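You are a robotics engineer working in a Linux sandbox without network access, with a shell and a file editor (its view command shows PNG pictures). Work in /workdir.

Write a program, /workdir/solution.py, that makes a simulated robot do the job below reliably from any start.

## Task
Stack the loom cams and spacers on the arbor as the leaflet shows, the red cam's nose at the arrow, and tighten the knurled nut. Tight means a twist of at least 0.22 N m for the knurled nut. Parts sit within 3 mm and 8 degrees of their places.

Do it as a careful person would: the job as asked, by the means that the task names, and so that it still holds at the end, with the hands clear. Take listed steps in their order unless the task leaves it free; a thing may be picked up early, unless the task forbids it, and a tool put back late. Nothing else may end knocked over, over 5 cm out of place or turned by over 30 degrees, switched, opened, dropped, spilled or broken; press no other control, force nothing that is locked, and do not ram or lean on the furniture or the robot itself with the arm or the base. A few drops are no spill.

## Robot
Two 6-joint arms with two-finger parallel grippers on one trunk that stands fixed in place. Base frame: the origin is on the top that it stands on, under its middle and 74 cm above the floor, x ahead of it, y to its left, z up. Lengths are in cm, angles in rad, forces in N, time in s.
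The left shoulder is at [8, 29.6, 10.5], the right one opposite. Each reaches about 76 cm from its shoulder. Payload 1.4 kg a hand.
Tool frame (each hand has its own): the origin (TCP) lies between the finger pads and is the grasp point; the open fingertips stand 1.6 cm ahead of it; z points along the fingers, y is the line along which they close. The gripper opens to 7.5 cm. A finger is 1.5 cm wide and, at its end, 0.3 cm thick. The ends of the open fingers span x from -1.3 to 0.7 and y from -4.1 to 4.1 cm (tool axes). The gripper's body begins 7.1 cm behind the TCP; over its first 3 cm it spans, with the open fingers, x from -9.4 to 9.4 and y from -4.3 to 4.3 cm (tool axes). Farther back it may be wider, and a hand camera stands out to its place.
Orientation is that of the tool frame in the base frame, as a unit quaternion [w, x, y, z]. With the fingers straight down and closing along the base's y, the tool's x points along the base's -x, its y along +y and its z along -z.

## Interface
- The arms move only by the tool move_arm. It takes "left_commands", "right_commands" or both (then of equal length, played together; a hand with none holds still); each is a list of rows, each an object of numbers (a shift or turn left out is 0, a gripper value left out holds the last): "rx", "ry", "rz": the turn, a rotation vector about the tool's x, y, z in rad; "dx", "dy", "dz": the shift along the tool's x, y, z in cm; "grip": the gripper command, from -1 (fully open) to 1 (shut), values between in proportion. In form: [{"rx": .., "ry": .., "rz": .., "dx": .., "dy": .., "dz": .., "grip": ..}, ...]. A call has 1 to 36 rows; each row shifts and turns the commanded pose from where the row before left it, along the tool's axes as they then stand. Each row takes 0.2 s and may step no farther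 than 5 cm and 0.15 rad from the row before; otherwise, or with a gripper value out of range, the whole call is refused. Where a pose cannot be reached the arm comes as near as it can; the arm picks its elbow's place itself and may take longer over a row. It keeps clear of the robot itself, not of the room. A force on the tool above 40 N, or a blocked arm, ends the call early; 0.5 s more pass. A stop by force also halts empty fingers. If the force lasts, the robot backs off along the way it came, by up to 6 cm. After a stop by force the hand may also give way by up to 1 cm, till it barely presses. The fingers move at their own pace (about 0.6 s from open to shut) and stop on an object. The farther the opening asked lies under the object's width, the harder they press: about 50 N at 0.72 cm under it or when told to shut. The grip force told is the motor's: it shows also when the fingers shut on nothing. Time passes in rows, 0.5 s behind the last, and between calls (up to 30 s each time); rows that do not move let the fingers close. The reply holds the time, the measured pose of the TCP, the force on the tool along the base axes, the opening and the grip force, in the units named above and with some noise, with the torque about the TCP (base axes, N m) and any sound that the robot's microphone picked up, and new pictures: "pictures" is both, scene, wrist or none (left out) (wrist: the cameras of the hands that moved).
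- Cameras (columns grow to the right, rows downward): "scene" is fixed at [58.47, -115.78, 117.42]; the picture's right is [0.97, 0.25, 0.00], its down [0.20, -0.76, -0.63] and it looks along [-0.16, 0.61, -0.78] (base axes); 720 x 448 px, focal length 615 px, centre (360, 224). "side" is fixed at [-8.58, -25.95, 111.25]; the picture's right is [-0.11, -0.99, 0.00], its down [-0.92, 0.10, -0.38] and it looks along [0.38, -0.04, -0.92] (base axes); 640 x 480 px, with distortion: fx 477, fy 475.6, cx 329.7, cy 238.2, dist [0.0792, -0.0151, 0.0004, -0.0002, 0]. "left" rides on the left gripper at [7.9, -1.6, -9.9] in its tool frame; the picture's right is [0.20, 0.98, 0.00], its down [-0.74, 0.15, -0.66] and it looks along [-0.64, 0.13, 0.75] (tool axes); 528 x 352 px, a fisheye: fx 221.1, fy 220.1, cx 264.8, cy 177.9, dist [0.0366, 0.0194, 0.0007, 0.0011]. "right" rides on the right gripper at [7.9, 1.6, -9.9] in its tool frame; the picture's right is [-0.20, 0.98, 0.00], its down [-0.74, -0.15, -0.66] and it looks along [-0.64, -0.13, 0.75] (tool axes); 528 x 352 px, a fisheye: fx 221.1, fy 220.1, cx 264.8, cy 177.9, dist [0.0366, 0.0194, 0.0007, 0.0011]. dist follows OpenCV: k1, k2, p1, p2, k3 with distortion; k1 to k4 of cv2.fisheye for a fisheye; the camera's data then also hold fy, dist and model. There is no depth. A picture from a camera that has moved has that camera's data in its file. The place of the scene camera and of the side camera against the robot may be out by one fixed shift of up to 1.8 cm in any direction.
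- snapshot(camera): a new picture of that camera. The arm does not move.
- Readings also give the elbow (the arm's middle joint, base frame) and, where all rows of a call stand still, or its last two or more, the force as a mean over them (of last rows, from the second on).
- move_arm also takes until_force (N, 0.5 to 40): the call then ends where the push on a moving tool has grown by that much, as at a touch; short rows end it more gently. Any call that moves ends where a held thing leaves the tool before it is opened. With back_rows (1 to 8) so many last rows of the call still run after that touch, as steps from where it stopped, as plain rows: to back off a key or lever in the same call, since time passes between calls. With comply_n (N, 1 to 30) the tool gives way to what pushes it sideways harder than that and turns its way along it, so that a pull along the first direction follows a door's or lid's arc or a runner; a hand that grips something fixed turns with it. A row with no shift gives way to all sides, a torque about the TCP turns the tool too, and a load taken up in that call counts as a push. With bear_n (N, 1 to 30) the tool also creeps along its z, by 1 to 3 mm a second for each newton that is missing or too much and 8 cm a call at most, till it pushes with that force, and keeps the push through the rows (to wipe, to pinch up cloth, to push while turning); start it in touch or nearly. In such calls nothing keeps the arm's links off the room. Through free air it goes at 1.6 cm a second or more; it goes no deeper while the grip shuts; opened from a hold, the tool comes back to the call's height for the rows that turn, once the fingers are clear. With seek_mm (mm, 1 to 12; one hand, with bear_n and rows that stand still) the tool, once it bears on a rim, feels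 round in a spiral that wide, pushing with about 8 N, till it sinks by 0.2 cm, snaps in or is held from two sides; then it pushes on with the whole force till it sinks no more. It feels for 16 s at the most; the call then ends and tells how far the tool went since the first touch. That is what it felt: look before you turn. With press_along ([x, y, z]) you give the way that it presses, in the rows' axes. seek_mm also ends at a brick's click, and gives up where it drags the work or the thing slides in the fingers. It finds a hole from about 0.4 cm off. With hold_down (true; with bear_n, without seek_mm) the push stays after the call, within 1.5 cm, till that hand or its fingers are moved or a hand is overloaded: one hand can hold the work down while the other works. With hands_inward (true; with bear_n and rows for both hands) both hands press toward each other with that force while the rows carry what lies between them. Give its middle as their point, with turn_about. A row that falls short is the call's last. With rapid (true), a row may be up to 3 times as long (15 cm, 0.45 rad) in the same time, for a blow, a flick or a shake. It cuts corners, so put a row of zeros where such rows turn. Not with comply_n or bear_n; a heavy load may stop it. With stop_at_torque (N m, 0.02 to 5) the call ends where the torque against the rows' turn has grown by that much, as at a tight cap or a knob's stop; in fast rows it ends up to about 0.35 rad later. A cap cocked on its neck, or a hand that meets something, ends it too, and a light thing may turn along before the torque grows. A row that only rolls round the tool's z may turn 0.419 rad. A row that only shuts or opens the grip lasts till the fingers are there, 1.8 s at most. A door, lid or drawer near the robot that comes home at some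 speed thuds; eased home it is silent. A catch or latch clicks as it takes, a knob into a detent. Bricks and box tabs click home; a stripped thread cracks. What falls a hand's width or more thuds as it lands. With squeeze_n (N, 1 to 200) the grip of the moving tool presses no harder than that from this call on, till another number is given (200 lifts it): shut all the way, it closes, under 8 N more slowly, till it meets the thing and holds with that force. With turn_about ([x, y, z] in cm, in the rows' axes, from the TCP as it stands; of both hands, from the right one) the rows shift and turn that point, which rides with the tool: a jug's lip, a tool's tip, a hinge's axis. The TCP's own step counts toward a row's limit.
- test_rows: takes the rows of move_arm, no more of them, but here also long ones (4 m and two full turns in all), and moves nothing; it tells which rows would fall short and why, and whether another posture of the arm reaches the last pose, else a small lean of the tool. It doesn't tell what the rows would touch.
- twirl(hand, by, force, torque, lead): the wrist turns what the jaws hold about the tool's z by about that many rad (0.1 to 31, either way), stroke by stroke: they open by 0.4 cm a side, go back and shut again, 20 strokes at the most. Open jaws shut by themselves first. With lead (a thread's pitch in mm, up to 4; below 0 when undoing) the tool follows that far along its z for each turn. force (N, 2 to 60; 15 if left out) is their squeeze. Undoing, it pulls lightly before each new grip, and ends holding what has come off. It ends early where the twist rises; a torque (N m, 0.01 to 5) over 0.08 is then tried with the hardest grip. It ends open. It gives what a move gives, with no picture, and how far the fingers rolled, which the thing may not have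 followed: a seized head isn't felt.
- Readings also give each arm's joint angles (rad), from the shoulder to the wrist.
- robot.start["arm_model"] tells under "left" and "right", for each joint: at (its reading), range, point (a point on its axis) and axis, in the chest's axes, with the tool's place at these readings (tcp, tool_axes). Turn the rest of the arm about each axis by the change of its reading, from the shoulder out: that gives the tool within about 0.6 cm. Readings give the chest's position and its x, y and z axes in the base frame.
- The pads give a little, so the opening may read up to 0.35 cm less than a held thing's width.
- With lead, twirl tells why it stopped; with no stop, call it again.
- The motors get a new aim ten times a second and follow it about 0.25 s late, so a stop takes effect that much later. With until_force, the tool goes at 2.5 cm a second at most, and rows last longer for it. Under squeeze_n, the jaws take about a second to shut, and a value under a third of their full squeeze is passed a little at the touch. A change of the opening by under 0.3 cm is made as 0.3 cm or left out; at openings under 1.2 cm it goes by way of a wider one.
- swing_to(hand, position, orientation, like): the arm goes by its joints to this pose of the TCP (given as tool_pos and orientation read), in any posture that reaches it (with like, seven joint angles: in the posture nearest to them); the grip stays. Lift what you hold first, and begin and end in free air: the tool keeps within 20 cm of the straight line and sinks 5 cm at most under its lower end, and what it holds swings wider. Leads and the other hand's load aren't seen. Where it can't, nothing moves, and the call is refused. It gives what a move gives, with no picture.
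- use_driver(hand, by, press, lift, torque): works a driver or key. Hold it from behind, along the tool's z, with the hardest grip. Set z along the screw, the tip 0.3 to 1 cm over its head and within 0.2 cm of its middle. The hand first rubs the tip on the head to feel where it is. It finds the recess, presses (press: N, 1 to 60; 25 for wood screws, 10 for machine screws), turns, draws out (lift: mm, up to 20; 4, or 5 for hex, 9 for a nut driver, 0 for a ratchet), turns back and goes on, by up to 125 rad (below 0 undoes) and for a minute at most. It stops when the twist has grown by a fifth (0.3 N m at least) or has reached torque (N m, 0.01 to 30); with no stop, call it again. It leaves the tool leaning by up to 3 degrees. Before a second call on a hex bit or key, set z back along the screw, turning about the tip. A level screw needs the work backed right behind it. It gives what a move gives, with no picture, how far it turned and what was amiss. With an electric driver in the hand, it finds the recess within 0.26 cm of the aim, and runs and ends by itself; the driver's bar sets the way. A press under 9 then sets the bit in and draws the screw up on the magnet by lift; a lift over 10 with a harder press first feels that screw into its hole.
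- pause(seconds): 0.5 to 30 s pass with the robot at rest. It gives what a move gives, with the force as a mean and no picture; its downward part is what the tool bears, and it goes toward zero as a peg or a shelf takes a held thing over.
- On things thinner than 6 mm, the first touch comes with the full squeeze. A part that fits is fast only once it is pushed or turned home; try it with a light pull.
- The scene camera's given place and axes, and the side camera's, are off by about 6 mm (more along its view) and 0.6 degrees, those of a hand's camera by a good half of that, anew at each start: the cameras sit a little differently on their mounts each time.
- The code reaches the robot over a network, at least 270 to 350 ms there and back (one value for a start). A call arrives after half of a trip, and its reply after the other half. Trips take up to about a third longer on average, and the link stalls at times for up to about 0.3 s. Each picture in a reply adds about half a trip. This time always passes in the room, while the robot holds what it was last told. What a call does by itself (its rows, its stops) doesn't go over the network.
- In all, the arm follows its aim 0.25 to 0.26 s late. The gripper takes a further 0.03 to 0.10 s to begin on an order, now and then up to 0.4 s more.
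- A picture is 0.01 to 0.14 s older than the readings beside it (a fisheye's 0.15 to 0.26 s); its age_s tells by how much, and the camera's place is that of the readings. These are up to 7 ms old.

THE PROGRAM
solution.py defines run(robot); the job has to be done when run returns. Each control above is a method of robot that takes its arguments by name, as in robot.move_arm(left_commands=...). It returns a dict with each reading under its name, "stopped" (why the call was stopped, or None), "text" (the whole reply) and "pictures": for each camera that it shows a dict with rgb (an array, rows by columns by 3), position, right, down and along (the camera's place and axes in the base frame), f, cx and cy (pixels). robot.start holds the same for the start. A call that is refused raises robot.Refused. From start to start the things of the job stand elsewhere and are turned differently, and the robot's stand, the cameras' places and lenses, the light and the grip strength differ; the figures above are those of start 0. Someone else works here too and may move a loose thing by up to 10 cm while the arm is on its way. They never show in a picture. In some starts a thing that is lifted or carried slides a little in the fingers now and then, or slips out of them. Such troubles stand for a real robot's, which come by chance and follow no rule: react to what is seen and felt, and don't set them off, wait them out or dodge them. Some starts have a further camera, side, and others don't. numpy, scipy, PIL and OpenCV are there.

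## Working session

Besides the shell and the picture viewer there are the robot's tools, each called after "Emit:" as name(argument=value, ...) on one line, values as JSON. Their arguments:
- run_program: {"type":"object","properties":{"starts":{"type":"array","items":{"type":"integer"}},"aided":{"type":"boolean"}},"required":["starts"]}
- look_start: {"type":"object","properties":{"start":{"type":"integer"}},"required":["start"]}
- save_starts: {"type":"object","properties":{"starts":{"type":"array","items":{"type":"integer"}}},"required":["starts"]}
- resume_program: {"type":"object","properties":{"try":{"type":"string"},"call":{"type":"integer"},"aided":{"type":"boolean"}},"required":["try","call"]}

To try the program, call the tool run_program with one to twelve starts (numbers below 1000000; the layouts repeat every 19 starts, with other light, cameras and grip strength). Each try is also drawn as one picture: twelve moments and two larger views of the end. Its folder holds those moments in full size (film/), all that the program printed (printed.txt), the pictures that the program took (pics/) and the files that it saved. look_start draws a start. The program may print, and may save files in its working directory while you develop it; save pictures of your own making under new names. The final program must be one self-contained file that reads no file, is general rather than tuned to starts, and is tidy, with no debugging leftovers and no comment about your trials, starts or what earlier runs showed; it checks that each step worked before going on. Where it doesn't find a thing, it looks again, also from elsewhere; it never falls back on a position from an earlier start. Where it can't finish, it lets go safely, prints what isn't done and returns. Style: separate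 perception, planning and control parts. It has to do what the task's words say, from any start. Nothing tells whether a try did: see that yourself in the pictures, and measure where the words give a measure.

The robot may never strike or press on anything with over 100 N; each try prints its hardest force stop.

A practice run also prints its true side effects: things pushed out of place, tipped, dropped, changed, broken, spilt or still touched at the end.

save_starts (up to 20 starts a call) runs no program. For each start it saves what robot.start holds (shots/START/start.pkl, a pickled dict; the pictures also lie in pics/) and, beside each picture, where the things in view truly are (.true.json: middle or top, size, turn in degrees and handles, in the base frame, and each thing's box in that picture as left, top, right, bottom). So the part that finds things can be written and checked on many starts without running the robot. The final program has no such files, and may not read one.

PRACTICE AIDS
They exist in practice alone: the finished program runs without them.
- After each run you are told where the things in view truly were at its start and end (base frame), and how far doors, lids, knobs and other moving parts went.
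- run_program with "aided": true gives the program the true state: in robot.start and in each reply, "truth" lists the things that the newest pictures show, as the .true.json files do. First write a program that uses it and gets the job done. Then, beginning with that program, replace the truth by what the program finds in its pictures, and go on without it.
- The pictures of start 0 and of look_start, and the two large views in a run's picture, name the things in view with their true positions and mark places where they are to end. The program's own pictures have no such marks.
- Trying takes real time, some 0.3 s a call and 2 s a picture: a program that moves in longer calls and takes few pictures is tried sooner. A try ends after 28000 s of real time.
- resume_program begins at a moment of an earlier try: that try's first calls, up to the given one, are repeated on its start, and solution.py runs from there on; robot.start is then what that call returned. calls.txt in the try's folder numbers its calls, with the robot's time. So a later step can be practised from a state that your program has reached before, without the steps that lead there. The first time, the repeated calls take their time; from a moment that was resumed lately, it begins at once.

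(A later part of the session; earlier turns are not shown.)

View /workdir/v/leaf.png

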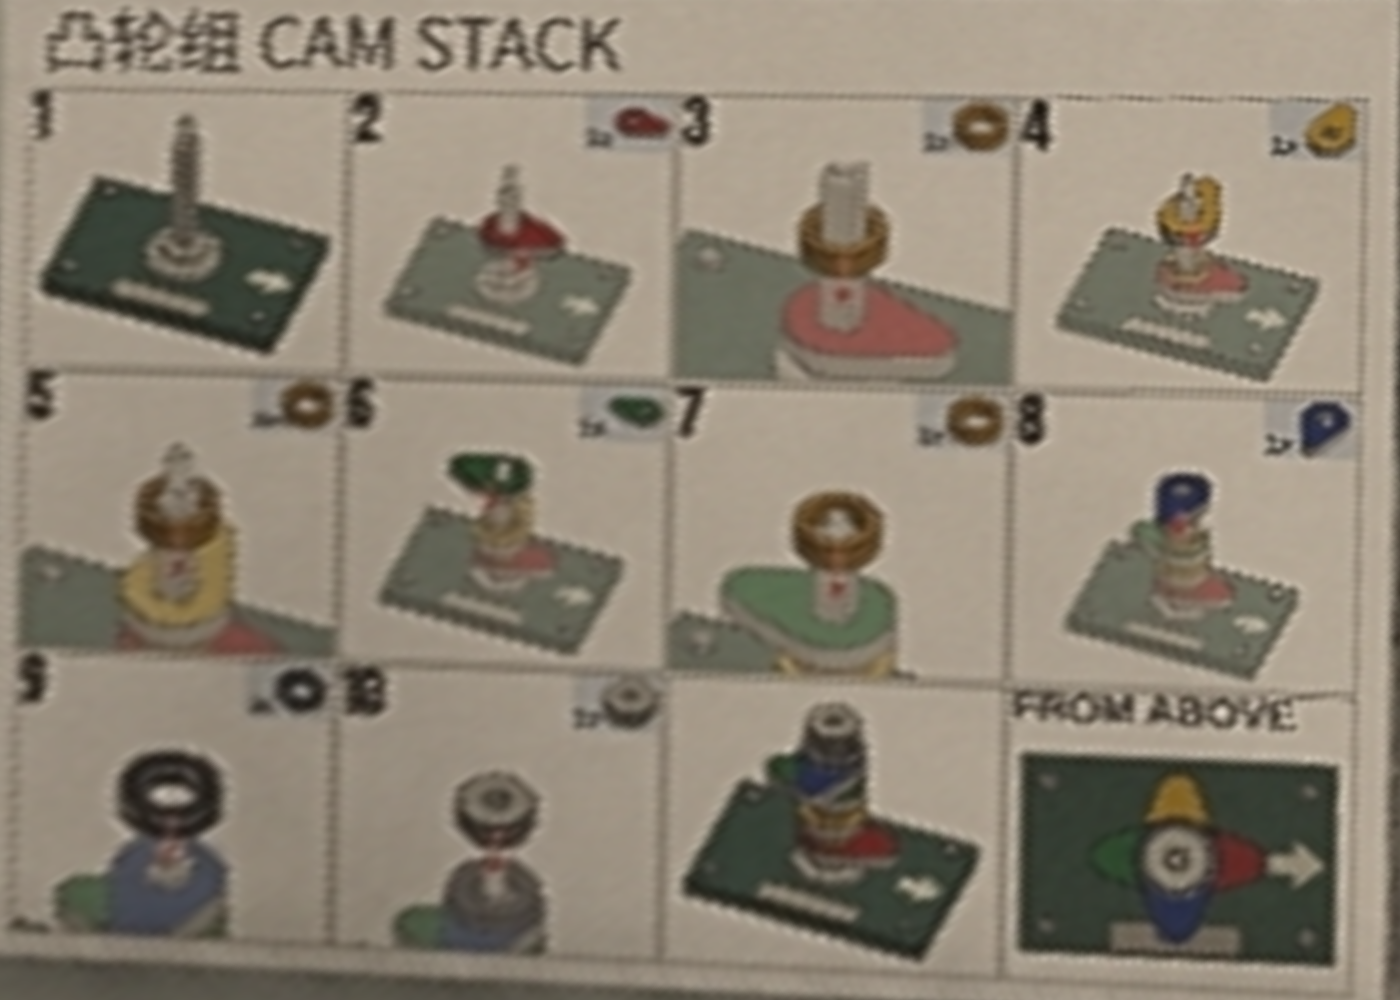

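Emit:
look_start(start=5)

```text
t: 0.0
left_tool_pos: [39.81, 29.29, 11.32]
left_orientation: [-0.004, -0.003, 1.0, -0.008]
left_force: [-0.5, 0.4, -0.2]
left_ft_torque: [0.01, -0.02, 0.02]
left_gripper_width: 7.5
left_gripper_force: 0.0
left_joint angles: [0.01, 0.438, 0.0, 1.337, 1.375, 1.555, 0.019]
left_elbow: [19.2, 29.91, 34.4]
right_tool_pos: [39.84, -29.36, 12.12]
right_orientation: [-0.01, 0.005, 1.0, 0.008]
right_force: [0.5, -0.1, 0.2]
right_ft_torque: [0.0, 0.0, -0.05]
right_gripper_width: 7.5
right_gripper_force: 0.1
right_joint angles: [0.009, 0.452, 0.0, 1.288, 1.421, 1.555, 0.019]
right_elbow: [19.5, -29.9, 34.27]
chest position: [0.02, -0.01, 10.5]
chest axes: [[1.0, 0.0, 0.0], [0.0, 1.0, 0.0], [0.0, 0.0, 1.0]]
pictures: runs/002_start5/pics/000_scene.png, runs/002_start5/pics/000_right.png, runs/002_start5/pics/000_left.png, runs/002_start5/pics/000_side.png
```

```bash
cd /workdir; mkdir -p dev; cat > dev/common.py <<'EOF'
import pickle, cv2, numpy as np, json, glob
def load(s):
    return pickle.load(open(f'/workdir/shots/{s}/start.pkl','rb'))
def truth(s):
    th={}
    for f in glob.glob(f'/workdir/shots/{s}/pics/*.true.json'):
        for t in json.load(open(f))['things']:
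            th[(t['name'],tuple(t['centre']))]=t
    return list(th.values())
def proj(p,X):
    X=np.asarray(X,float); sh=X.shape[:-1]
    R=np.array([p['right'],p['down'],p['along']],float)
    c=(X.reshape(-1,3)-np.array(p['position']))@R.T
    x=c[:,0]/c[:,2]; y=c[:,1]/c[:,2]
    m=p.get('model')
    if m=='fisheye':
        r=np.hypot(c[:,0],c[:,1]); t=np.arctan2(r,c[:,2]); k=p['dist']
        td=t*(1+k[0]*t**2+k[1]*t**4+k[2]*t**6+k[3]*t**8)
        x=c[:,0]/r*td; y=c[:,1]/r*td
    elif m=='radial':
        k1,k2,p1,p2,k3=p['dist']; r2=x*x+y*y; g=1+k1*r2+k2*r2*r2+k3*r2**3
        x,y=x*g+2*p1*x*y+p2*(r2+2*x*x), y*g+p1*(r2+2*y*y)+2*p2*x*y
    return np.stack([p['f']*x+p['cx'],p.get('fy',p['f'])*y+p['cy']],-1).reshape(sh+(2,))
def tile(ims,n):
    ims=list(ims)
    while len(ims)%n: ims.append(ims[0]*0)
    return np.vstack([np.hstack(ims[i:i+n]) for i in range(0,len(ims),n)])
EOF
python3 -c "
import sys; sys.path.insert(0,'dev')
from common import *
ims=[]
for s in range(19):
    d=load(s); L=[t for t in truth(s) if 'leaflet' in t['name']]
    if not L: continue
    L=L[0]; a=np.radians(L['yaw']); u=np.array([np.cos(a),np.sin(a),0]); v=np.array([-np.sin(a),np.cos(a),0]); c=np.array(L['centre']); c[2]=0
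    U,V=np.meshgrid(np.linspace(-23,23,300),np.linspace(1.1,-.1,220))
    X=c+U[...,None]*u+(-9.65+V[...,None]*15.3)*v+V[...,None]*np.array([0,0,26.5])
    for cam in ('scene','side'):
        p=d['pictures'][cam]; uv=proj(p,X).astype(np.float32)
        im=cv2.remap(p['rgb'][:,:,::-1],uv[...,0],uv[...,1],cv2.INTER_CUBIC); cv2.putText(im,str(s),(5,20),0,.6,(0,0,255),2); ims.append(im)
cv2.imwrite('v/leafs.png',tile(ims,6))
"
```

```text
(no output)
```

View /workdir/v/leafs.png

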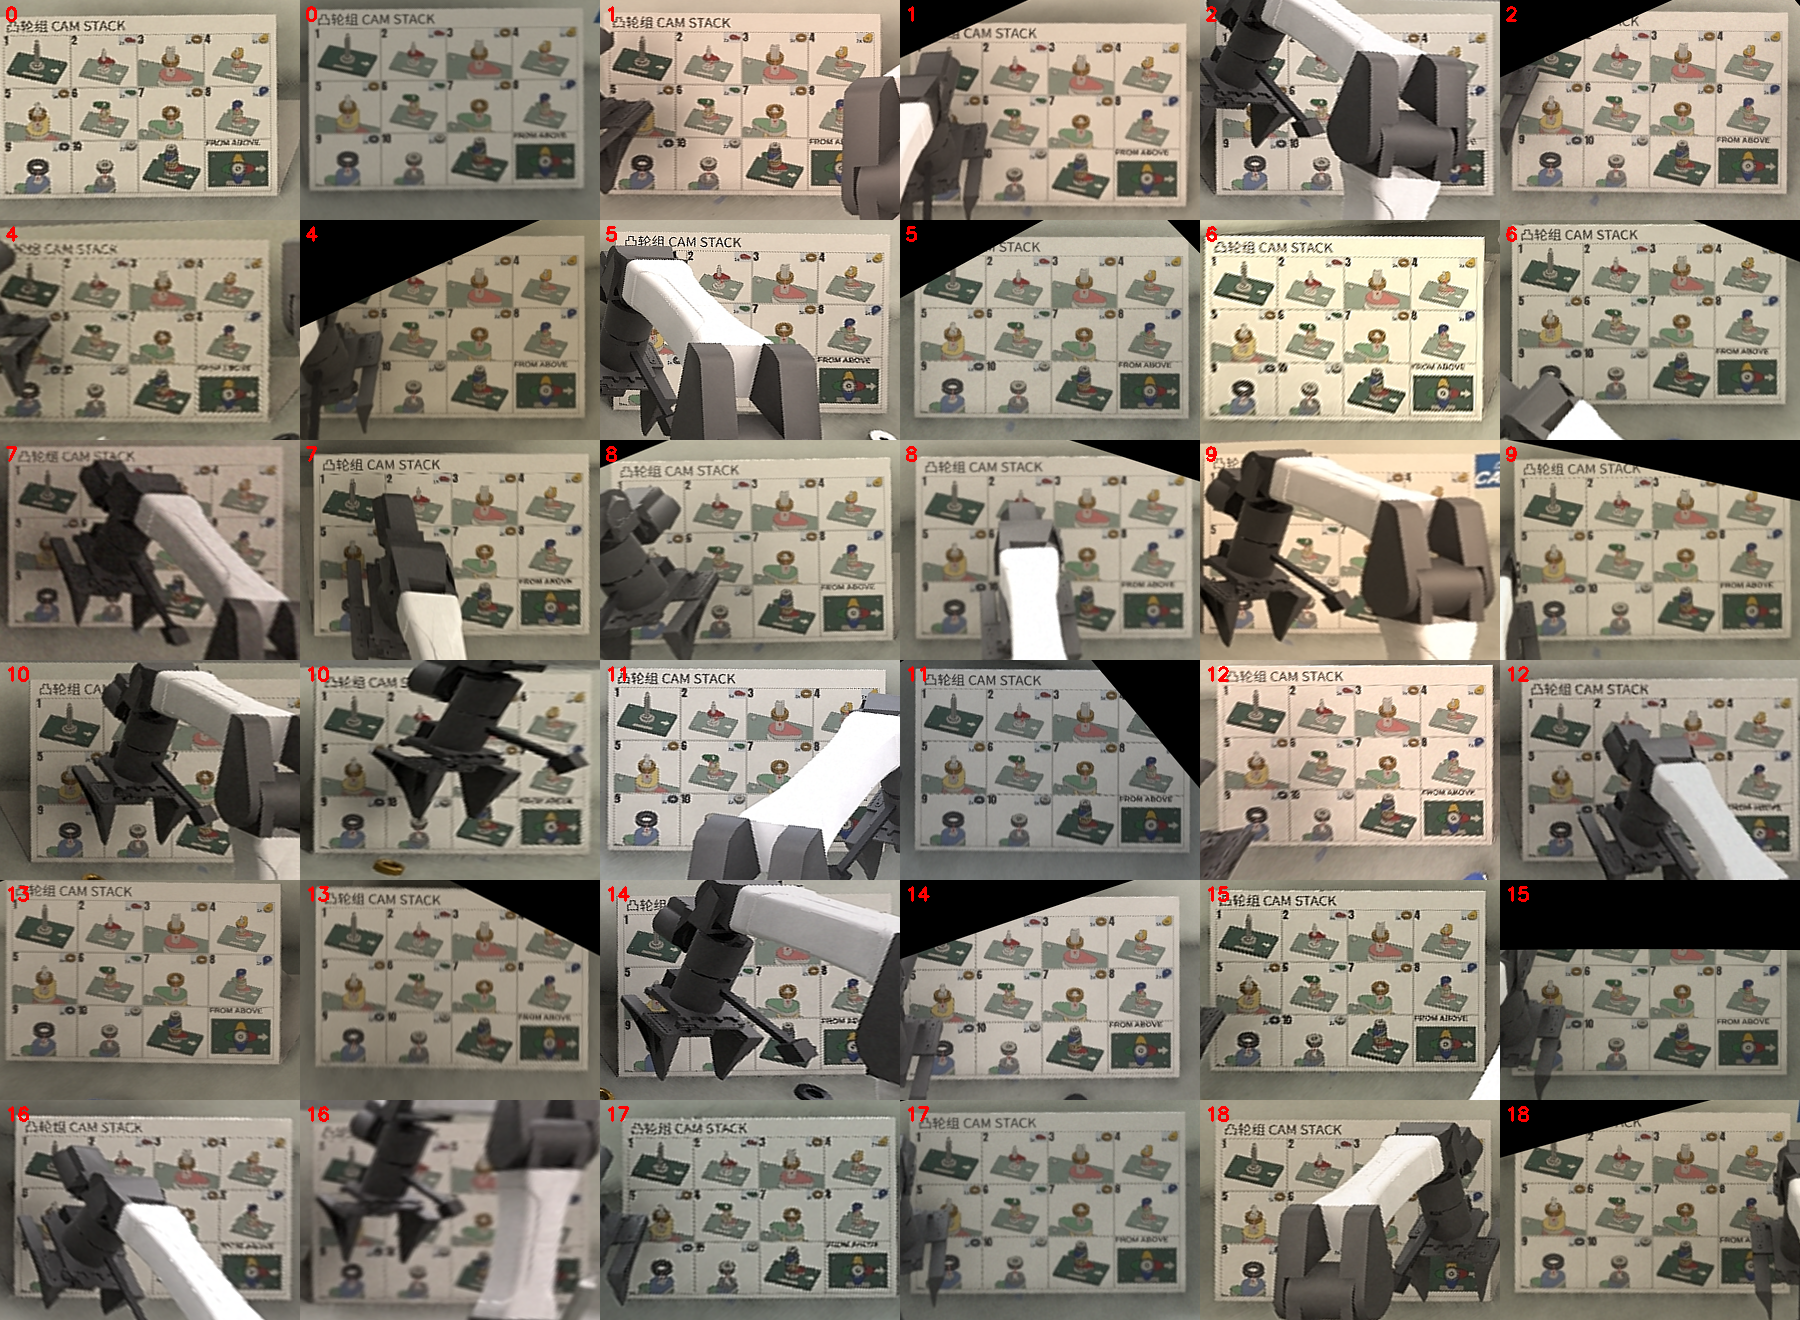

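View /workdir/runs/002_start5/pics/000_side.png

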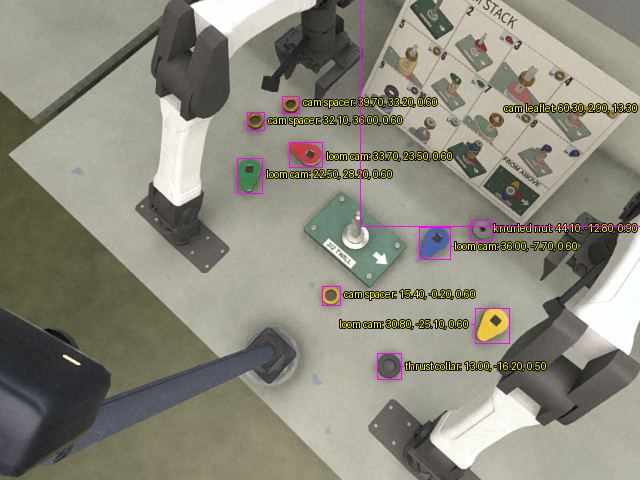

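```bash
cd /workdir; cat > dev/xlib.py <<'EOF'
import numpy as np, cv2, pickle, time
from scipy.spatial.transform import Rotation as Rot
np.set_printoptions(precision=2, suppress=True, linewidth=200)
def T_of(r,h):
    q=r[h+'_orientation']; T=np.eye(4); T[:3,:3]=Rot.from_quat([q[1],q[2],q[3],q[0]]).as_matrix(); T[:3,3]=r[h+'_tool_pos']; return T
def down(x,y,z,yaw=0,pitch=0):
    T=np.eye(4); T[:3,:3]=Rot.from_euler('z',yaw,degrees=True).as_matrix()@np.diag([-1.,1,-1])@Rot.from_euler('y',pitch,degrees=True).as_matrix(); T[:3,3]=x,y,z; return T
class X:
    def __init__(s,robot):
        s.robot=robot; s.last=robot.start; s.cmd={h:T_of(robot.start,h) for h in('left','right')}; s.log=[('start',None,robot.start,dict(s.cmd))]
    def call(s,name,tag='',**k):
        r=getattr(s.robot,name)(**k)
        if 'left_tool_pos' in r: s.last=r
        s.log.append((name+':'+tag,k,r,dict(s.cmd))); return r
    def rows(s,h,T,step=2.0,rstep=.12):
        A=s.cmd[h]; d=T[:3,3]-A[:3,3]; w=Rot.from_matrix(A[:3,:3].T@T[:3,:3]).as_rotvec()
        n=max(1,int(np.ceil(max(np.linalg.norm(d)/step,np.linalg.norm(w)/rstep)))); out=[]
        for i in range(n):
            R=A[:3,:3]@Rot.from_rotvec(w*i/n).as_matrix(); e=R.T@d/n
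            out.append(dict(dx=e[0],dy=e[1],dz=e[2],rx=w[0]/n,ry=w[1]/n,rz=w[2]/n))
        return [{k:float(v) for k,v in r.items()} for r in out]
    def go(s,h,T,step=2.0,rest=0,tag='',grip=None,**k):
        rows=s.rows(h,T,step)+[dict(dx=0.)]*rest
        if grip is not None: rows[0]['grip']=grip
        s.cmd[h]=T.copy()
        for i in range(0,len(rows),36):
            r=s.call('move_arm',tag,**{h+'_commands':rows[i:i+36]},**k)
        s.show(h,tag); return r
    def show(s,h,tag=''):
        r=s.last; M=T_of(r,h); T=s.cmd[h]
        print(len(s.log)-1,tag,h,'t',r['t'],'pos',M[:3,3],'err',M[:3,3]-T[:3,3],'rot',np.degrees(Rot.from_matrix(M[:3,:3]@T[:3,:3].T).as_rotvec()),'F',r[h+'_force'],r[h+'_ft_torque'],'w',r[h+'_gripper_width'],r[h+'_gripper_force'],'q',r[h+'_joint angles'],r['stopped'] or '')
    def snap(s,c,tag=''): return s.call('snapshot',tag,camera=c)
    def save(s): pickle.dump(s.log,open('log.pkl','wb'))
EOF
cat > dev/x1.py <<'EOF'
def run(robot):
    x=X(robot)
    try:
        r=x.go('left',down(33,25,16),tag='a'); print(r['text']); print(list(r))
        r=x.snap('left'); print(r['text']); print(list(r))
        for i in range(3): x.go('left',x.cmd['left'],tag='zero')
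        for P in [(27,7,17,-45),(25,9,17,-45),(27,7,17,0),(27,7,17,-90),(27,7,17,45),(27,7,17,-135),(33,1,16,-45)]:
            x.go('left',down(*P),rest=3,tag=str(P),pictures='both')
        x.go('left',down(30,20,16,-20),rest=3,pictures='wrist')
        x.go('left',down(33.7,23.5,6,-20),rest=3,pictures='wrist')
        x.go('left',down(32.1,36,6,0),rest=3,pictures='wrist')
        x.go('left',down(22.5,28.2,6,0),rest=3,pictures='wrist')
        x.go('left',down(30,20,16,-20),rest=3,pictures='wrist')
        x.go('right',down(42,-15,6,20),rest=3,pictures='wrist')
        x.go('right',down(36,-8,6,20),rest=3,pictures='wrist')
        x.go('right',down(30,-22,10,20),rest=3,pictures='wrist')
        x.go('right',down(18,-14,6,50),rest=3,pictures='wrist')
        r=robot.test_rows(right_commands=[dict(dz=-20.)]); print(r)
    finally: x.save()
EOF
cat dev/xlib.py dev/x1.py > solution.py
```

```text
(no output)
```

Emit:
run_program(starts=[5], aided=true)

```text
start 5: the program ran to its end; ended at 62 s after 22 calls; force stops 0; side effects: none; picture: runs/003_start5/film.png
truly, at the start (base frame, cm): loom cam middle [33.7, 23.5, 0.6], turned 105.0 degrees; cam spacer middle [39.7, 33.2, 0.6], turned -38.0 degrees; loom cam middle [30.8, -25.1, 0.6], turned 179.0 degrees; cam spacer middle [32.1, 36.0, 0.6], turned 80.0 degrees; loom cam middle [22.5, 28.2, 0.6], turned -140.0 degrees; cam spacer middle [15.4, -0.2, 0.6], turned 157.0 degrees; loom cam middle [36.0, -7.7, 0.6], turned -177.0 degrees; thrust collar middle [13.0, -16.2, 0.5], turned 150.0 degrees; knurled nut middle [44.1, -12.8, 0.9], turned -59.0 degrees; cam leaflet middle [60.3, 2.9, 13.3], turned -91.0 degrees
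truly, at the end (base frame, cm): loom cam middle [33.7, 23.5, 0.6], turned 105.0 degrees; cam spacer middle [39.7, 33.2, 0.6], turned -38.0 degrees; loom cam middle [30.8, -25.1, 0.6], turned 179.0 degrees; cam spacer middle [32.1, 36.0, 0.6], turned 80.0 degrees; loom cam middle [22.5, 28.2, 0.6], turned -140.0 degrees; cam spacer middle [15.4, -0.2, 0.6], turned 157.0 degrees; loom cam middle [36.0, -7.7, 0.6], turned -177.0 degrees; thrust collar middle [13.0, -16.2, 0.5], turned 150.0 degrees; knurled nut middle [44.1, -12.8, 0.9], turned -59.0 degrees; cam leaflet middle [62.3, 3.7, 13.3], turned -96.0 degrees
, -1.2] [0.03, 0.04, 0.04] w 7.5 0.0 q [0.391, 0.644, 0.0, 1.216, 1.293, 1.559, 0.033] 
19  right t 54.6 pos [35.91 -7.94  5.25] err [-0.09  0.06 -0.75] rot [-0.36  2.03  0.51] F [3.5, 3.0, 0.7] [-0.02, 0.06, -0.01] w 7.5 0.1 q [0.6, 0.613, 0.0, 1.318, 1.244, 1.559, 0.243] 
20  right t 57.9 pos [ 30.44 -21.41   9.78] err [ 0.44  0.59 -0.22] rot [ 0.56  0.1  -0.66] F [3.7, 0.7, -0.4] [0.01, -0.02, -0.05] w 7.5 0.1 q [0.333, 0.122, 0.0, 1.805, 1.213, 1.562, -0.003] 
21  right t 61.2 pos [ 17.98 -13.93   6.02] err [-0.02  0.07  0.02] rot [-0.27  1.39  0.46] F [1.8, 2.6, 0.7] [0.0, 0.07, 0.01] w 7.5 0.0 q [0.911, -0.054, 0.0, 2.142, 1.072, 1.555, 0.03] 
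{'stopped': None, 'text': 'right hand would fall short: row 1 (row 1: joint 4 at its end (1 is at the shoulder); short by 8.1 cm and 0.0 rad; no clear posture reaches the last pose from here; it does with the tool turned by [0.401, -0.332, 0.0] rad about the base axes)', 'right hand would fall short': 'row 1 (row 1: joint 4 at its end (1 is at the shoulder); short by 8.1 cm and 0.0 rad; no clear posture reaches the last pose from here; it does with the tool turned by [0.401, -0.332, 0.0] rad about the base axes)', 'truth': [{'name': 'loom cam', 'centre': [33.7, 23.5, 0.6], 'size': [7.0, 4.6, 1.2], 'yaw': 105.0, 'tilt': 0, 'foot_top_z': [0.0, 1.2]}, {'name': 'cam spacer', 'centre': [39.7, 33.2, 0.6], 'size': [3.4, 3.4, 1.2], 'yaw': -38.0, 'tilt': 0, 'foot_top_z': [0.0, 1.2]}, {'name': 'loom cam', 'centre': [30.8, -25.1, 0.6], 'size': [7.0, 4.6, 1.2], 'yaw': 179.0, 'tilt': 0, 'foot_top_z': [0.0, 1.2]}, {'name': 'cam spacer', 'centre': [32.1, 36.0, 0.6], 'size': [3.4, 3.4, 1.2], 'yaw': 80.0, 'tilt': 0, 'foot_top_z': [0.0, 1.2]}, {'name': 'loom cam', 'centre': [22.5, 28.2, 0.6], 'size': [7.0, 4.6, 1.2], 'yaw': -140.0, 'tilt': 0, 'foot_top_z': [0.0, 1.2]}, {'name': 'cam spacer', 'centre': [15.4, -0.2, 0.6], 'size': [3.4, 3.4, 1.2], 'yaw': 157.0, 'tilt': 0, 'foot_top_z': [0.0, 1.2]}, {'name': 'loom cam', 'centre': [36.0, -7.7, 0.6], 'size': [7.0, 4.6, 1.2], 'yaw': -177.0, 'tilt': 0, 'foot_top_z': [0.0, 1.2]}, {'name': 'thrust collar', 'centre': [13.0, -16.2, 0.5], 'size': [4.2, 4.2, 1.0], 'yaw': 150.0, 'tilt': 0, 'foot_top_z': [0.0, 1.0]}, {'name': 'knurled nut', 'centre': [44.1, -12.8, 0.9], 'size': [3.5, 3.5, 1.8], 'yaw': -59.0, 'tilt': 0, 'foot_top_z': [0.0, 1.8]}, {'name': 'cam leaflet', 'centre': [62.3, 3.7, 13.3], 'size': [42.0, 19.3, 26.5], 'yaw': -96.0, 'tilt': 0, 'foot_top_z':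 [0.0, 26.5]}], 'pictures': {}}
```

```bash
cd /workdir; ls runs/003_start5 runs/003_start5/pics | head -30; cut -c1-330 runs/003_start5/printed.txt | head -70; head -5 runs/003_start5/calls.txt | cut -c1-300
```

```text
runs/003_start5:
calls.txt
film
film.png
log.pkl
pics
printed.txt
solution.py

runs/003_start5/pics:
000_left.json
000_left.png
000_right.json
000_right.png
000_scene.json
000_scene.png
000_side.json
000_side.png
002_left.json
002_left.png
007_left.json
007_left.png
007_scene.json
007_scene.png
008_left.json
008_left.png
008_scene.json
008_scene.png
009_left.json
009_left.png
1 a left t 1.8 pos [33.77 24.97 15.75] err [ 0.77 -0.03 -0.25] rot [-0.92 -0.11 -0.57] F [4.4, 0.5, 1.6] [-0.06, -0.03, -0.03] w 7.5 0.1 q [0.148, 0.209, 0.0, 1.464, 1.464, 1.555, 0.138] 
t: 1.8
left_tool_pos: [33.77, 24.97, 15.75]
left_orientation: [0.001, 0.005, 1.0, -0.008]
left_force: [4.4, 0.5, 1.6]
left_ft_torque: [-0.06, -0.03, -0.03]
left_gripper_width: 7.5
left_gripper_force: 0.1
left_joint angles: [0.148, 0.209, 0.0, 1.464, 1.464, 1.555, 0.138]
left_elbow: [13.4, 28.89, 36.31]
right_tool_pos: [39.85, -29.34, 12.12]
right_orientation: [-0.009, 0.005, 1.0, 0.008]
right_force: [0.1, 0.8, -0.1]
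right_ft_torque: [-0.01, -0.01, 0.02]
right_gripper_width: 7.5
right_gripper_force: 0.1
right_joint angles: [0.009, 0.452, 0.0, 1.288, 1.421, 1.553, 0.019]
right_elbow: [19.5, -29.9, 34.27]
left joints allow a turn about the tool's z of: [2.269, -1.92]
chest position: [0.02, -0.01, 10.5]
chest axes: [[1.0, 0.0, 0.0], [0.0, 1.0, 0.0], [0.0, 0.0, 1.0]]
['stopped', 'text', 't', 'left_tool_pos', 'left_orientation', 'left_force', 'left_ft_torque', 'left_gripper_width', 'left_gripper_force', 'left_joint angles', 'left_elbow', 'right_tool_pos', 'right_orientation', 'right_force', 'right_ft_torque', 'right_gripper_width', 'right_gripper_force', 'right_joint angles', 'right_elbow', "
taken
['stopped', 'text', 'taken', 'truth', 'pictures']
3 zero left t 3.4 pos [33.64 24.94 15.74] err [ 0.64 -0.06 -0.26] rot [-0.92  0.11 -0.34] F [2.7, 0.4, 2.5] [-0.09, -0.07, -0.09] w 7.5 0.1 q [0.15, 0.208, 0.0, 1.466, 1.468, 1.555, 0.145] 
4 zero left t 4.4 pos [33.63 24.93 15.74] err [ 0.63 -0.07 -0.26] rot [-0.92  0.23 -0.34] F [3.6, 0.2, 1.2] [-0.04, -0.05, -0.04] w 7.5 0.1 q [0.15, 0.208, 0.0, 1.466, 1.468, 1.555, 0.145] 
5 zero left t 5.5 pos [33.62 24.93 15.74] err [ 0.62 -0.07 -0.26] rot [-0.92  0.23 -0.34] F [3.3, 0.1, 1.5] [-0.05, -0.05, -0.06] w 7.5 0.1 q [0.15, 0.208, 0.0, 1.466, 1.468, 1.555, 0.145] 
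6 (27, 7, 17, -45) left t 8.4 pos [27.38  8.83 16.82] err [ 0.38  1.83 -0.18] rot [-1.23  0.02  5.85] F [-2.8, 3.3, -1.5] [-0.03, 0.0, 0.07] w 7.5 0.0 q [0.761, 0.283, 0.0, 1.326, 1.517, 1.557, 0.077] 
7 (25, 9, 17, -45) left t 10.6 pos [25.54 10.48 16.55] err [ 0.54  1.48 -0.45] rot [0.08 1.09 5.59] F [2.6, -2.7, 0.9] [-0.02, 0.08, 0.02] w 7.5 0.2 q [0.764, 0.206, 0.0, 1.438, 1.51, 1.557, 0.077] 
8 (27, 7, 17, 0) left t 13.9 pos [27.05  8.72 16.81] err [ 0.05  1.72 -0.19] rot [-0.69  0.23  3.09] F [-3.9, 1.7, -3.3] [-0.02, 0.03, -0.03] w 7.5 0.1 q [0.686, 0.232, 0.0, 1.393, 1.51, 1.56, 0.74] 
9 (27, 7, 17, -90) left t 18.5 pos [27.87  8.54 16.53] err [ 0.87  1.54 -0.47] rot [-0.32  0.65  6.  ] F [1.5, -1.6, 1.8] [-0.01, -0.01, 0.01] w 7.5 0.1 q [0.852, 0.284, 0.0, 1.337, 1.522, 1.559, -0.614] 
10 (27, 7, 17, 45) left t 24.4 pos [27.43  8.42 16.49] err [ 0.43  1.42 -0.51] rot [0.13 1.17 3.01] F [2.3, -1.5, 1.9] [0.03, 0.02, -0.01] w 7.5 0.1 q [0.639, 0.15, 0.0, 1.506, 1.501, 1.56, 1.477] 
11 (27, 7, 17, -135) left t 31.6 pos [27.74  8.75 16.39] err [ 0.74  1.75 -0.61] rot [0.65 1.14 5.93] F [1.9, -2.0, 1.4] [0.02, 0.06, 0.03] w 7.5 0.1 q [0.909, 0.18, 0.0, 1.475, 1.508, 1.56, -1.344] 
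12 (33, 1, 16, -45) left t 34.3 pos [29.94  6.28 16.19] err [-3.06  5.28  0.19] rot [ -0.95  -0.76 -48.4 ] F [-2.7, 2.5, -3.1] [-0.04, 0.01, -0.04] w 7.5 0.1 q [0.866, 0.375, 0.0, 1.229, 1.522, 1.56, -0.764] 
13  left t 37.1 pos [38.16 16.93 16.11] err [ 8.16 -3.07  0.11] rot [ -0.36  -1.39 -53.9 ] F [-3.8, 0.8, -1.6] [-0.02, -0.01, 0.02] w 7.5 0.0 q [0.475, 0.405, 0.0, 1.187, 1.525, 1.564, -0.815] 
14  left t 40.0 pos [43.67 15.56  6.91] err [ 9.97 -7.94  0.91] rot [ -0.25  -2.13 -54.22] F [0.1, -0.6, 1.8] [0.01, 0.06, 0.06] w 7.5 0.1 q [0.445, 0.607, 0.0, 1.25, 1.25, 1.564, -0.85] 
15  left t 42.4 pos [51.7  22.59  7.45] err [ 19.6  -13.41   1.45] rot [ -0.6   -2.76 -59.32] F [-10.6, -1.3, 0.5] [0.03, -0.55, -0.4] w 7.46 0.1 q [0.222, 0.969, 0.0, 0.593, 1.538, 1.548, -0.813] 
16  left t 45.5 pos [40.18 27.2   5.16] err [17.68 -1.   -0.84] rot [ -0.95  -0.36 -55.54] F [4.1, -1.0, 1.0] [-0.05, 0.01, 0.07] w 7.5 0.1 q [0.166, 0.414, 0.0, 1.616, 1.114, 1.553, -0.805] 
17  left t 48.7 pos [37.3  16.92 15.35] err [ 7.3  -3.08 -0.65] rot [ -0.7   -1.21 -54.79] F [-1.8, 0.6, -2.3] [-0.05, -0.01, 0.03] w 7.5 0.0 q [0.485, 0.368, 0.0, 1.271, 1.484, 1.559, -0.82] 
18  right t 52.0 pos [ 41.29 -15.08   6.36] err [-0.71 -0.08  0.36] rot [0.41 1.   0.39] F [-5.4, -1.8, -1.2] [0.03, 0.04, 0.04] w 7.5 0.0 q [0.391, 0.644, 0.0, 1.216, 1.293, 1.559, 0.033] 
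19  right t 54.6 pos [35.91 -7.94  5.25] err [-0.09  0.06 -0.75] rot [-0.36  2.03  0.51] F [3.5, 3.0, 0.7] [-0.02, 0.06, -0.01] w 7.5 0.1 q [0.6, 0.613, 0.0, 1.318, 1.244, 1.559, 0.243] 
20  right t 57.9 pos [ 30.44 -21.41   9.78] err [ 0.44  0.59 -0.22] rot [ 0.56  0.1  -0.66] F [3.7, 0.7, -0.4] [0.01, -0.02, -0.05] w 7.5 0.1 q [0.333, 0.122, 0.0, 1.805, 1.213, 1.562, -0.003] 
21  right t 61.2 pos [ 17.98 -13.93   6.02] err [-0.02  0.07  0.02] rot [-0.27  1.39  0.46] F [1.8, 2.6, 0.7] [0.0, 0.07, 0.01] w 7.5 0.0 q [0.911, -0.054, 0.0, 2.142, 1.072, 1.555, 0.03] 
{'stopped': None, 'text': 'right hand would fall short: row 1 (row 1: joint 4 at its end (1 is at the shoulder); short by 8.1 cm and 0.0 rad; no clear posture reaches the last pose from here; it does with the tool turned by [0.401, -0.332, 0.0] rad about the base axes)', 'right hand would fall short': 'row 1 (row 1: joint 4 at i
1 1.8 s move_arm
2 2.1 s snapshot
3 3.4 s move_arm
4 4.4 s move_arm
5 5.5 s move_arm
```

View /workdir/runs/003_start5/film.png

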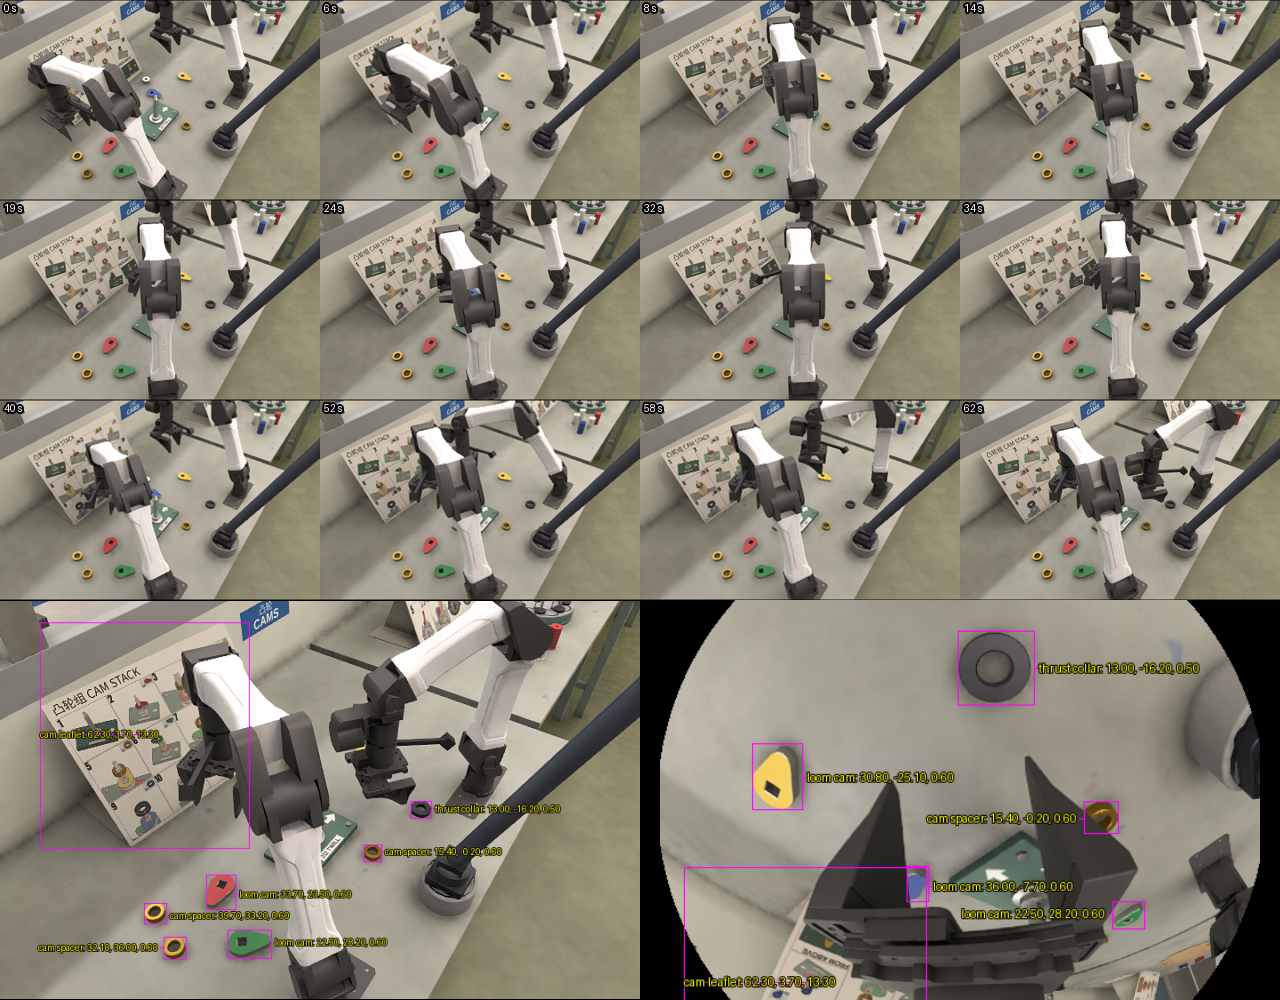

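```bash
cd /workdir; python3 -c "
import sys; sys.path.insert(0,'dev')
from common import *
L=pickle.load(open('runs/003_start5/log.pkl','rb'))
print(L[6][2]['text'][:600]); print(L[12][2]['text'][:600])
ims=[]
for i in (6,7,8,9,10,11):
    ims.append(cv2.resize(L[i][2]['pictures']['left']['rgb'][:,:,::-1],None,fx=1.5,fy=1.5,interpolation=cv2.INTER_CUBIC))
cv2.imwrite('v/a.png',tile(ims,2))
"
```

```text
t: 8.4
left_tool_pos: [27.38, 8.83, 16.82]
left_orientation: [0.004, 0.335, 0.942, -0.01]
left_force: [-2.8, 3.3, -1.5]
left_ft_torque: [-0.03, 0.0, 0.07]
left_gripper_width: 7.5
left_gripper_force: 0.0
left_joint angles: [0.761, 0.283, 0.0, 1.326, 1.517, 1.557, 0.077]
left_elbow: [12.79, 23.5, 35.9]
left hand out of reach, approached as far as the arm can: row 10 (row 10: joint 4 at its end (1 is at the shoulder); short by 1.9 cm and 0.087 rad)
right_tool_pos: [39.85, -29.34, 12.12]
right_orientation: [-0.009, 0.005, 1.0, 0.008]
right_force: [-0.8, -0.3, -0.4]
right_ft_torque: [-0.02, -0.01, 
t: 34.3
left_tool_pos: [29.94, 6.28, 16.19]
left_orientation: [0.009, 0.728, 0.686, -0.005]
left_force: [-2.7, 2.5, -3.1]
left_ft_torque: [-0.04, 0.01, -0.04]
left_gripper_width: 7.5
left_gripper_force: 0.1
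left_joint angles: [0.866, 0.375, 0.0, 1.229, 1.522, 1.56, -0.764]
left_elbow: [13.51, 21.1, 35.09]
left hand out of reach, approached as far as the arm can: row 7 (row 7: joint 4 at its end (1 is at the shoulder); short by 0.7 cm and 0.105 rad)
right_tool_pos: [39.84, -29.35, 12.12]
right_orientation: [-0.009, 0.005, 1.0, 0.008]
right_force: [0.5, -0.5, -0.6]
right_ft_torque: [0.05, 0.05, 
```

View /workdir/v/a.png

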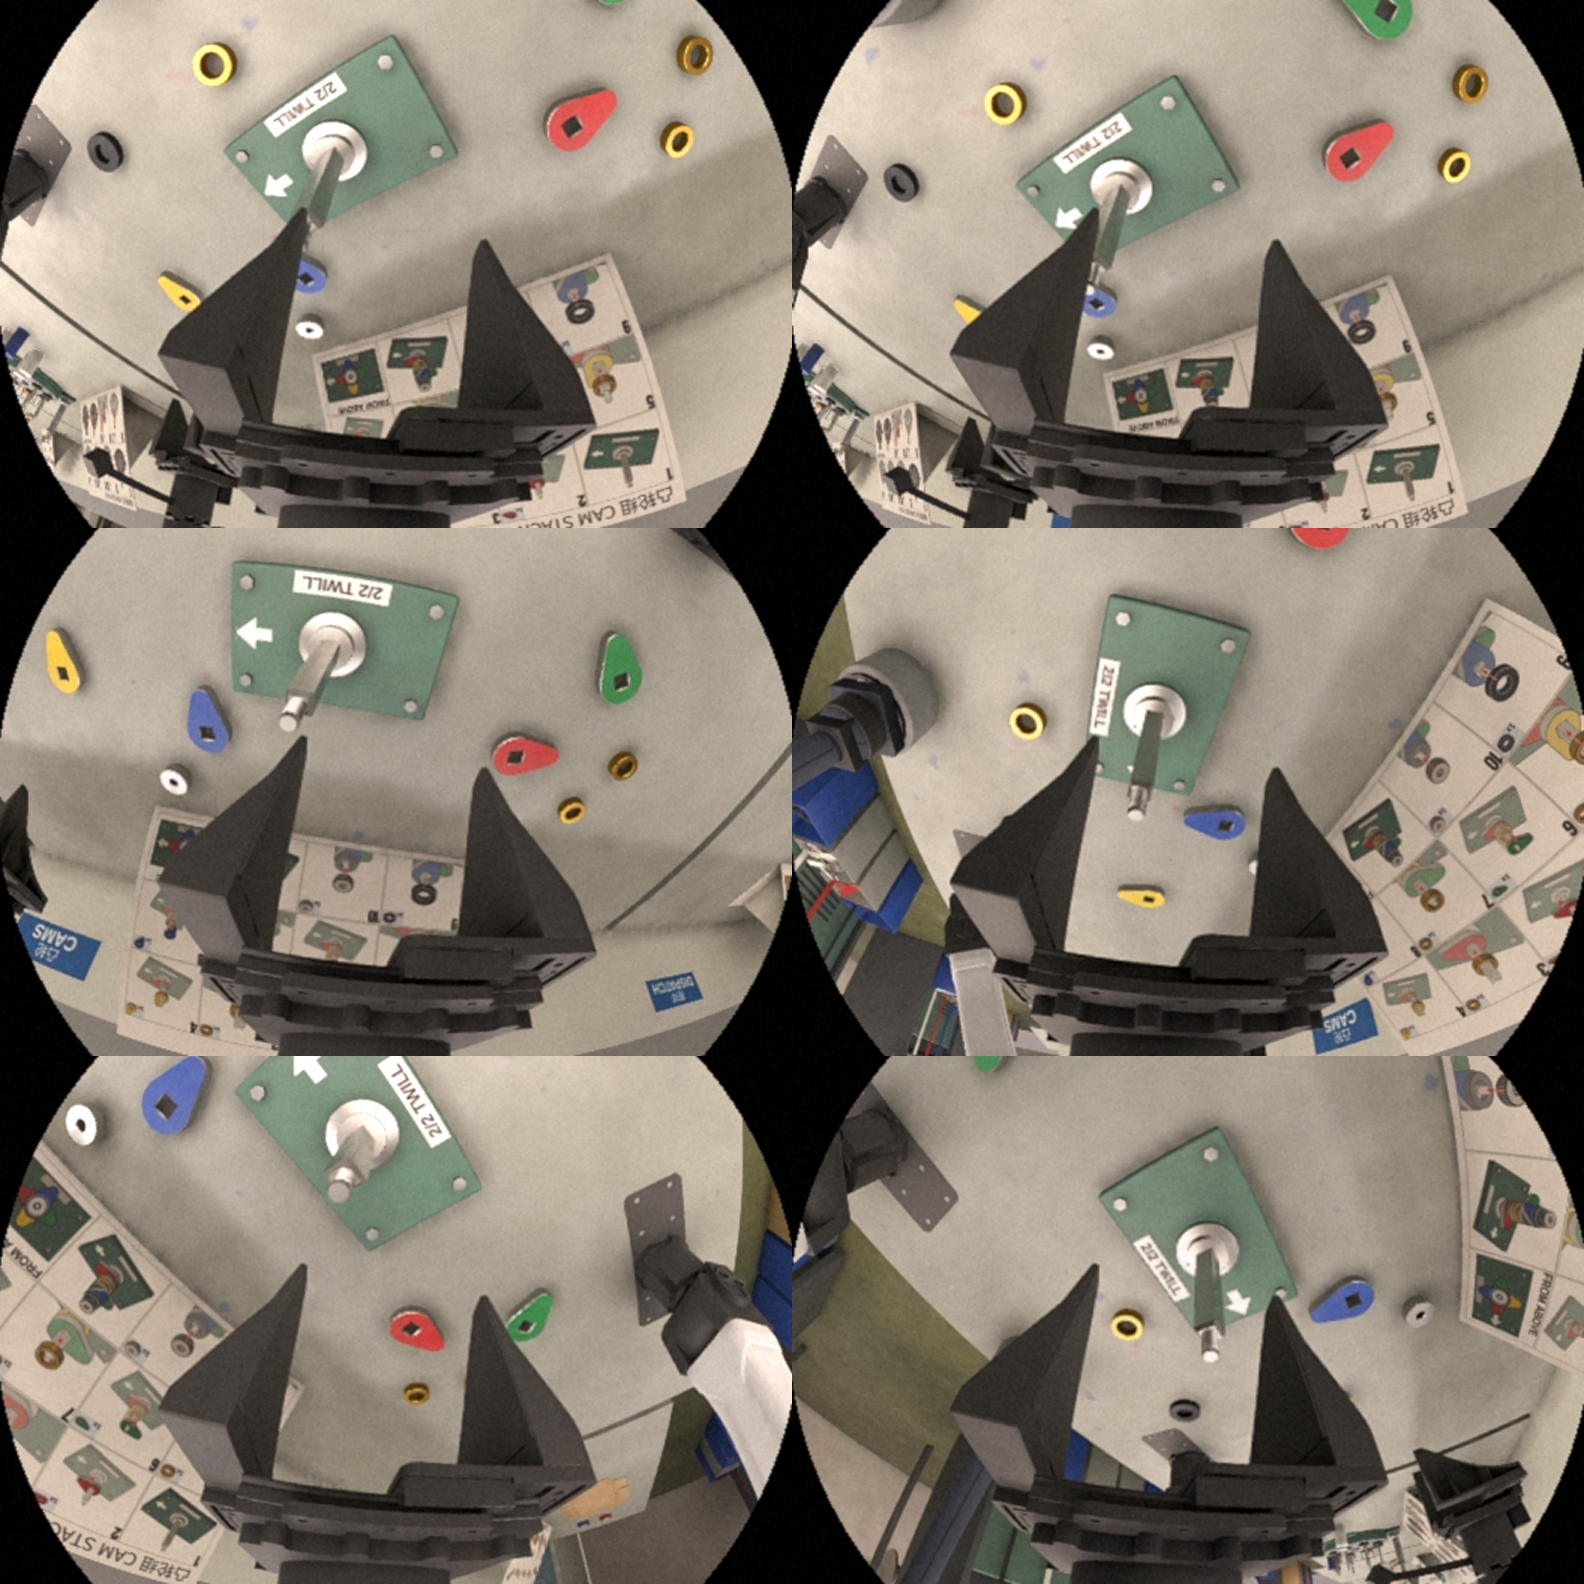

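```bash
cd /workdir; python3 -c "
import sys; sys.path.insert(0,'dev')
from common import *
L=pickle.load(open('runs/003_start5/log.pkl','rb'))
ims=[]
for i,(x,y) in ((8,(215,100)),(9,(235,150)),(10,(235,60)),(11,(280,160))):
    ims.append(cv2.resize(L[i][2]['pictures']['left']['rgb'][:,:,::-1][y-55:y+55,x-45:x+45],None,fx=5,fy=5,interpolation=cv2.INTER_CUBIC))
for s,c,(x,y) in ((1,'scene',(333,240)),(5,'scene',(352,250)),(3,'scene',(358,225)),(2,'scene',(350,255))):
    ims.append(cv2.resize(load(s)['pictures'][c]['rgb'][:,:,::-1][y-55:y+55,x-45:x+45],None,fx=5,fy=5,interpolation=cv2.INTER_CUBIC))
cv2.imwrite('v/a.png',tile(ims,4))
"
```

```text
(no output)
```

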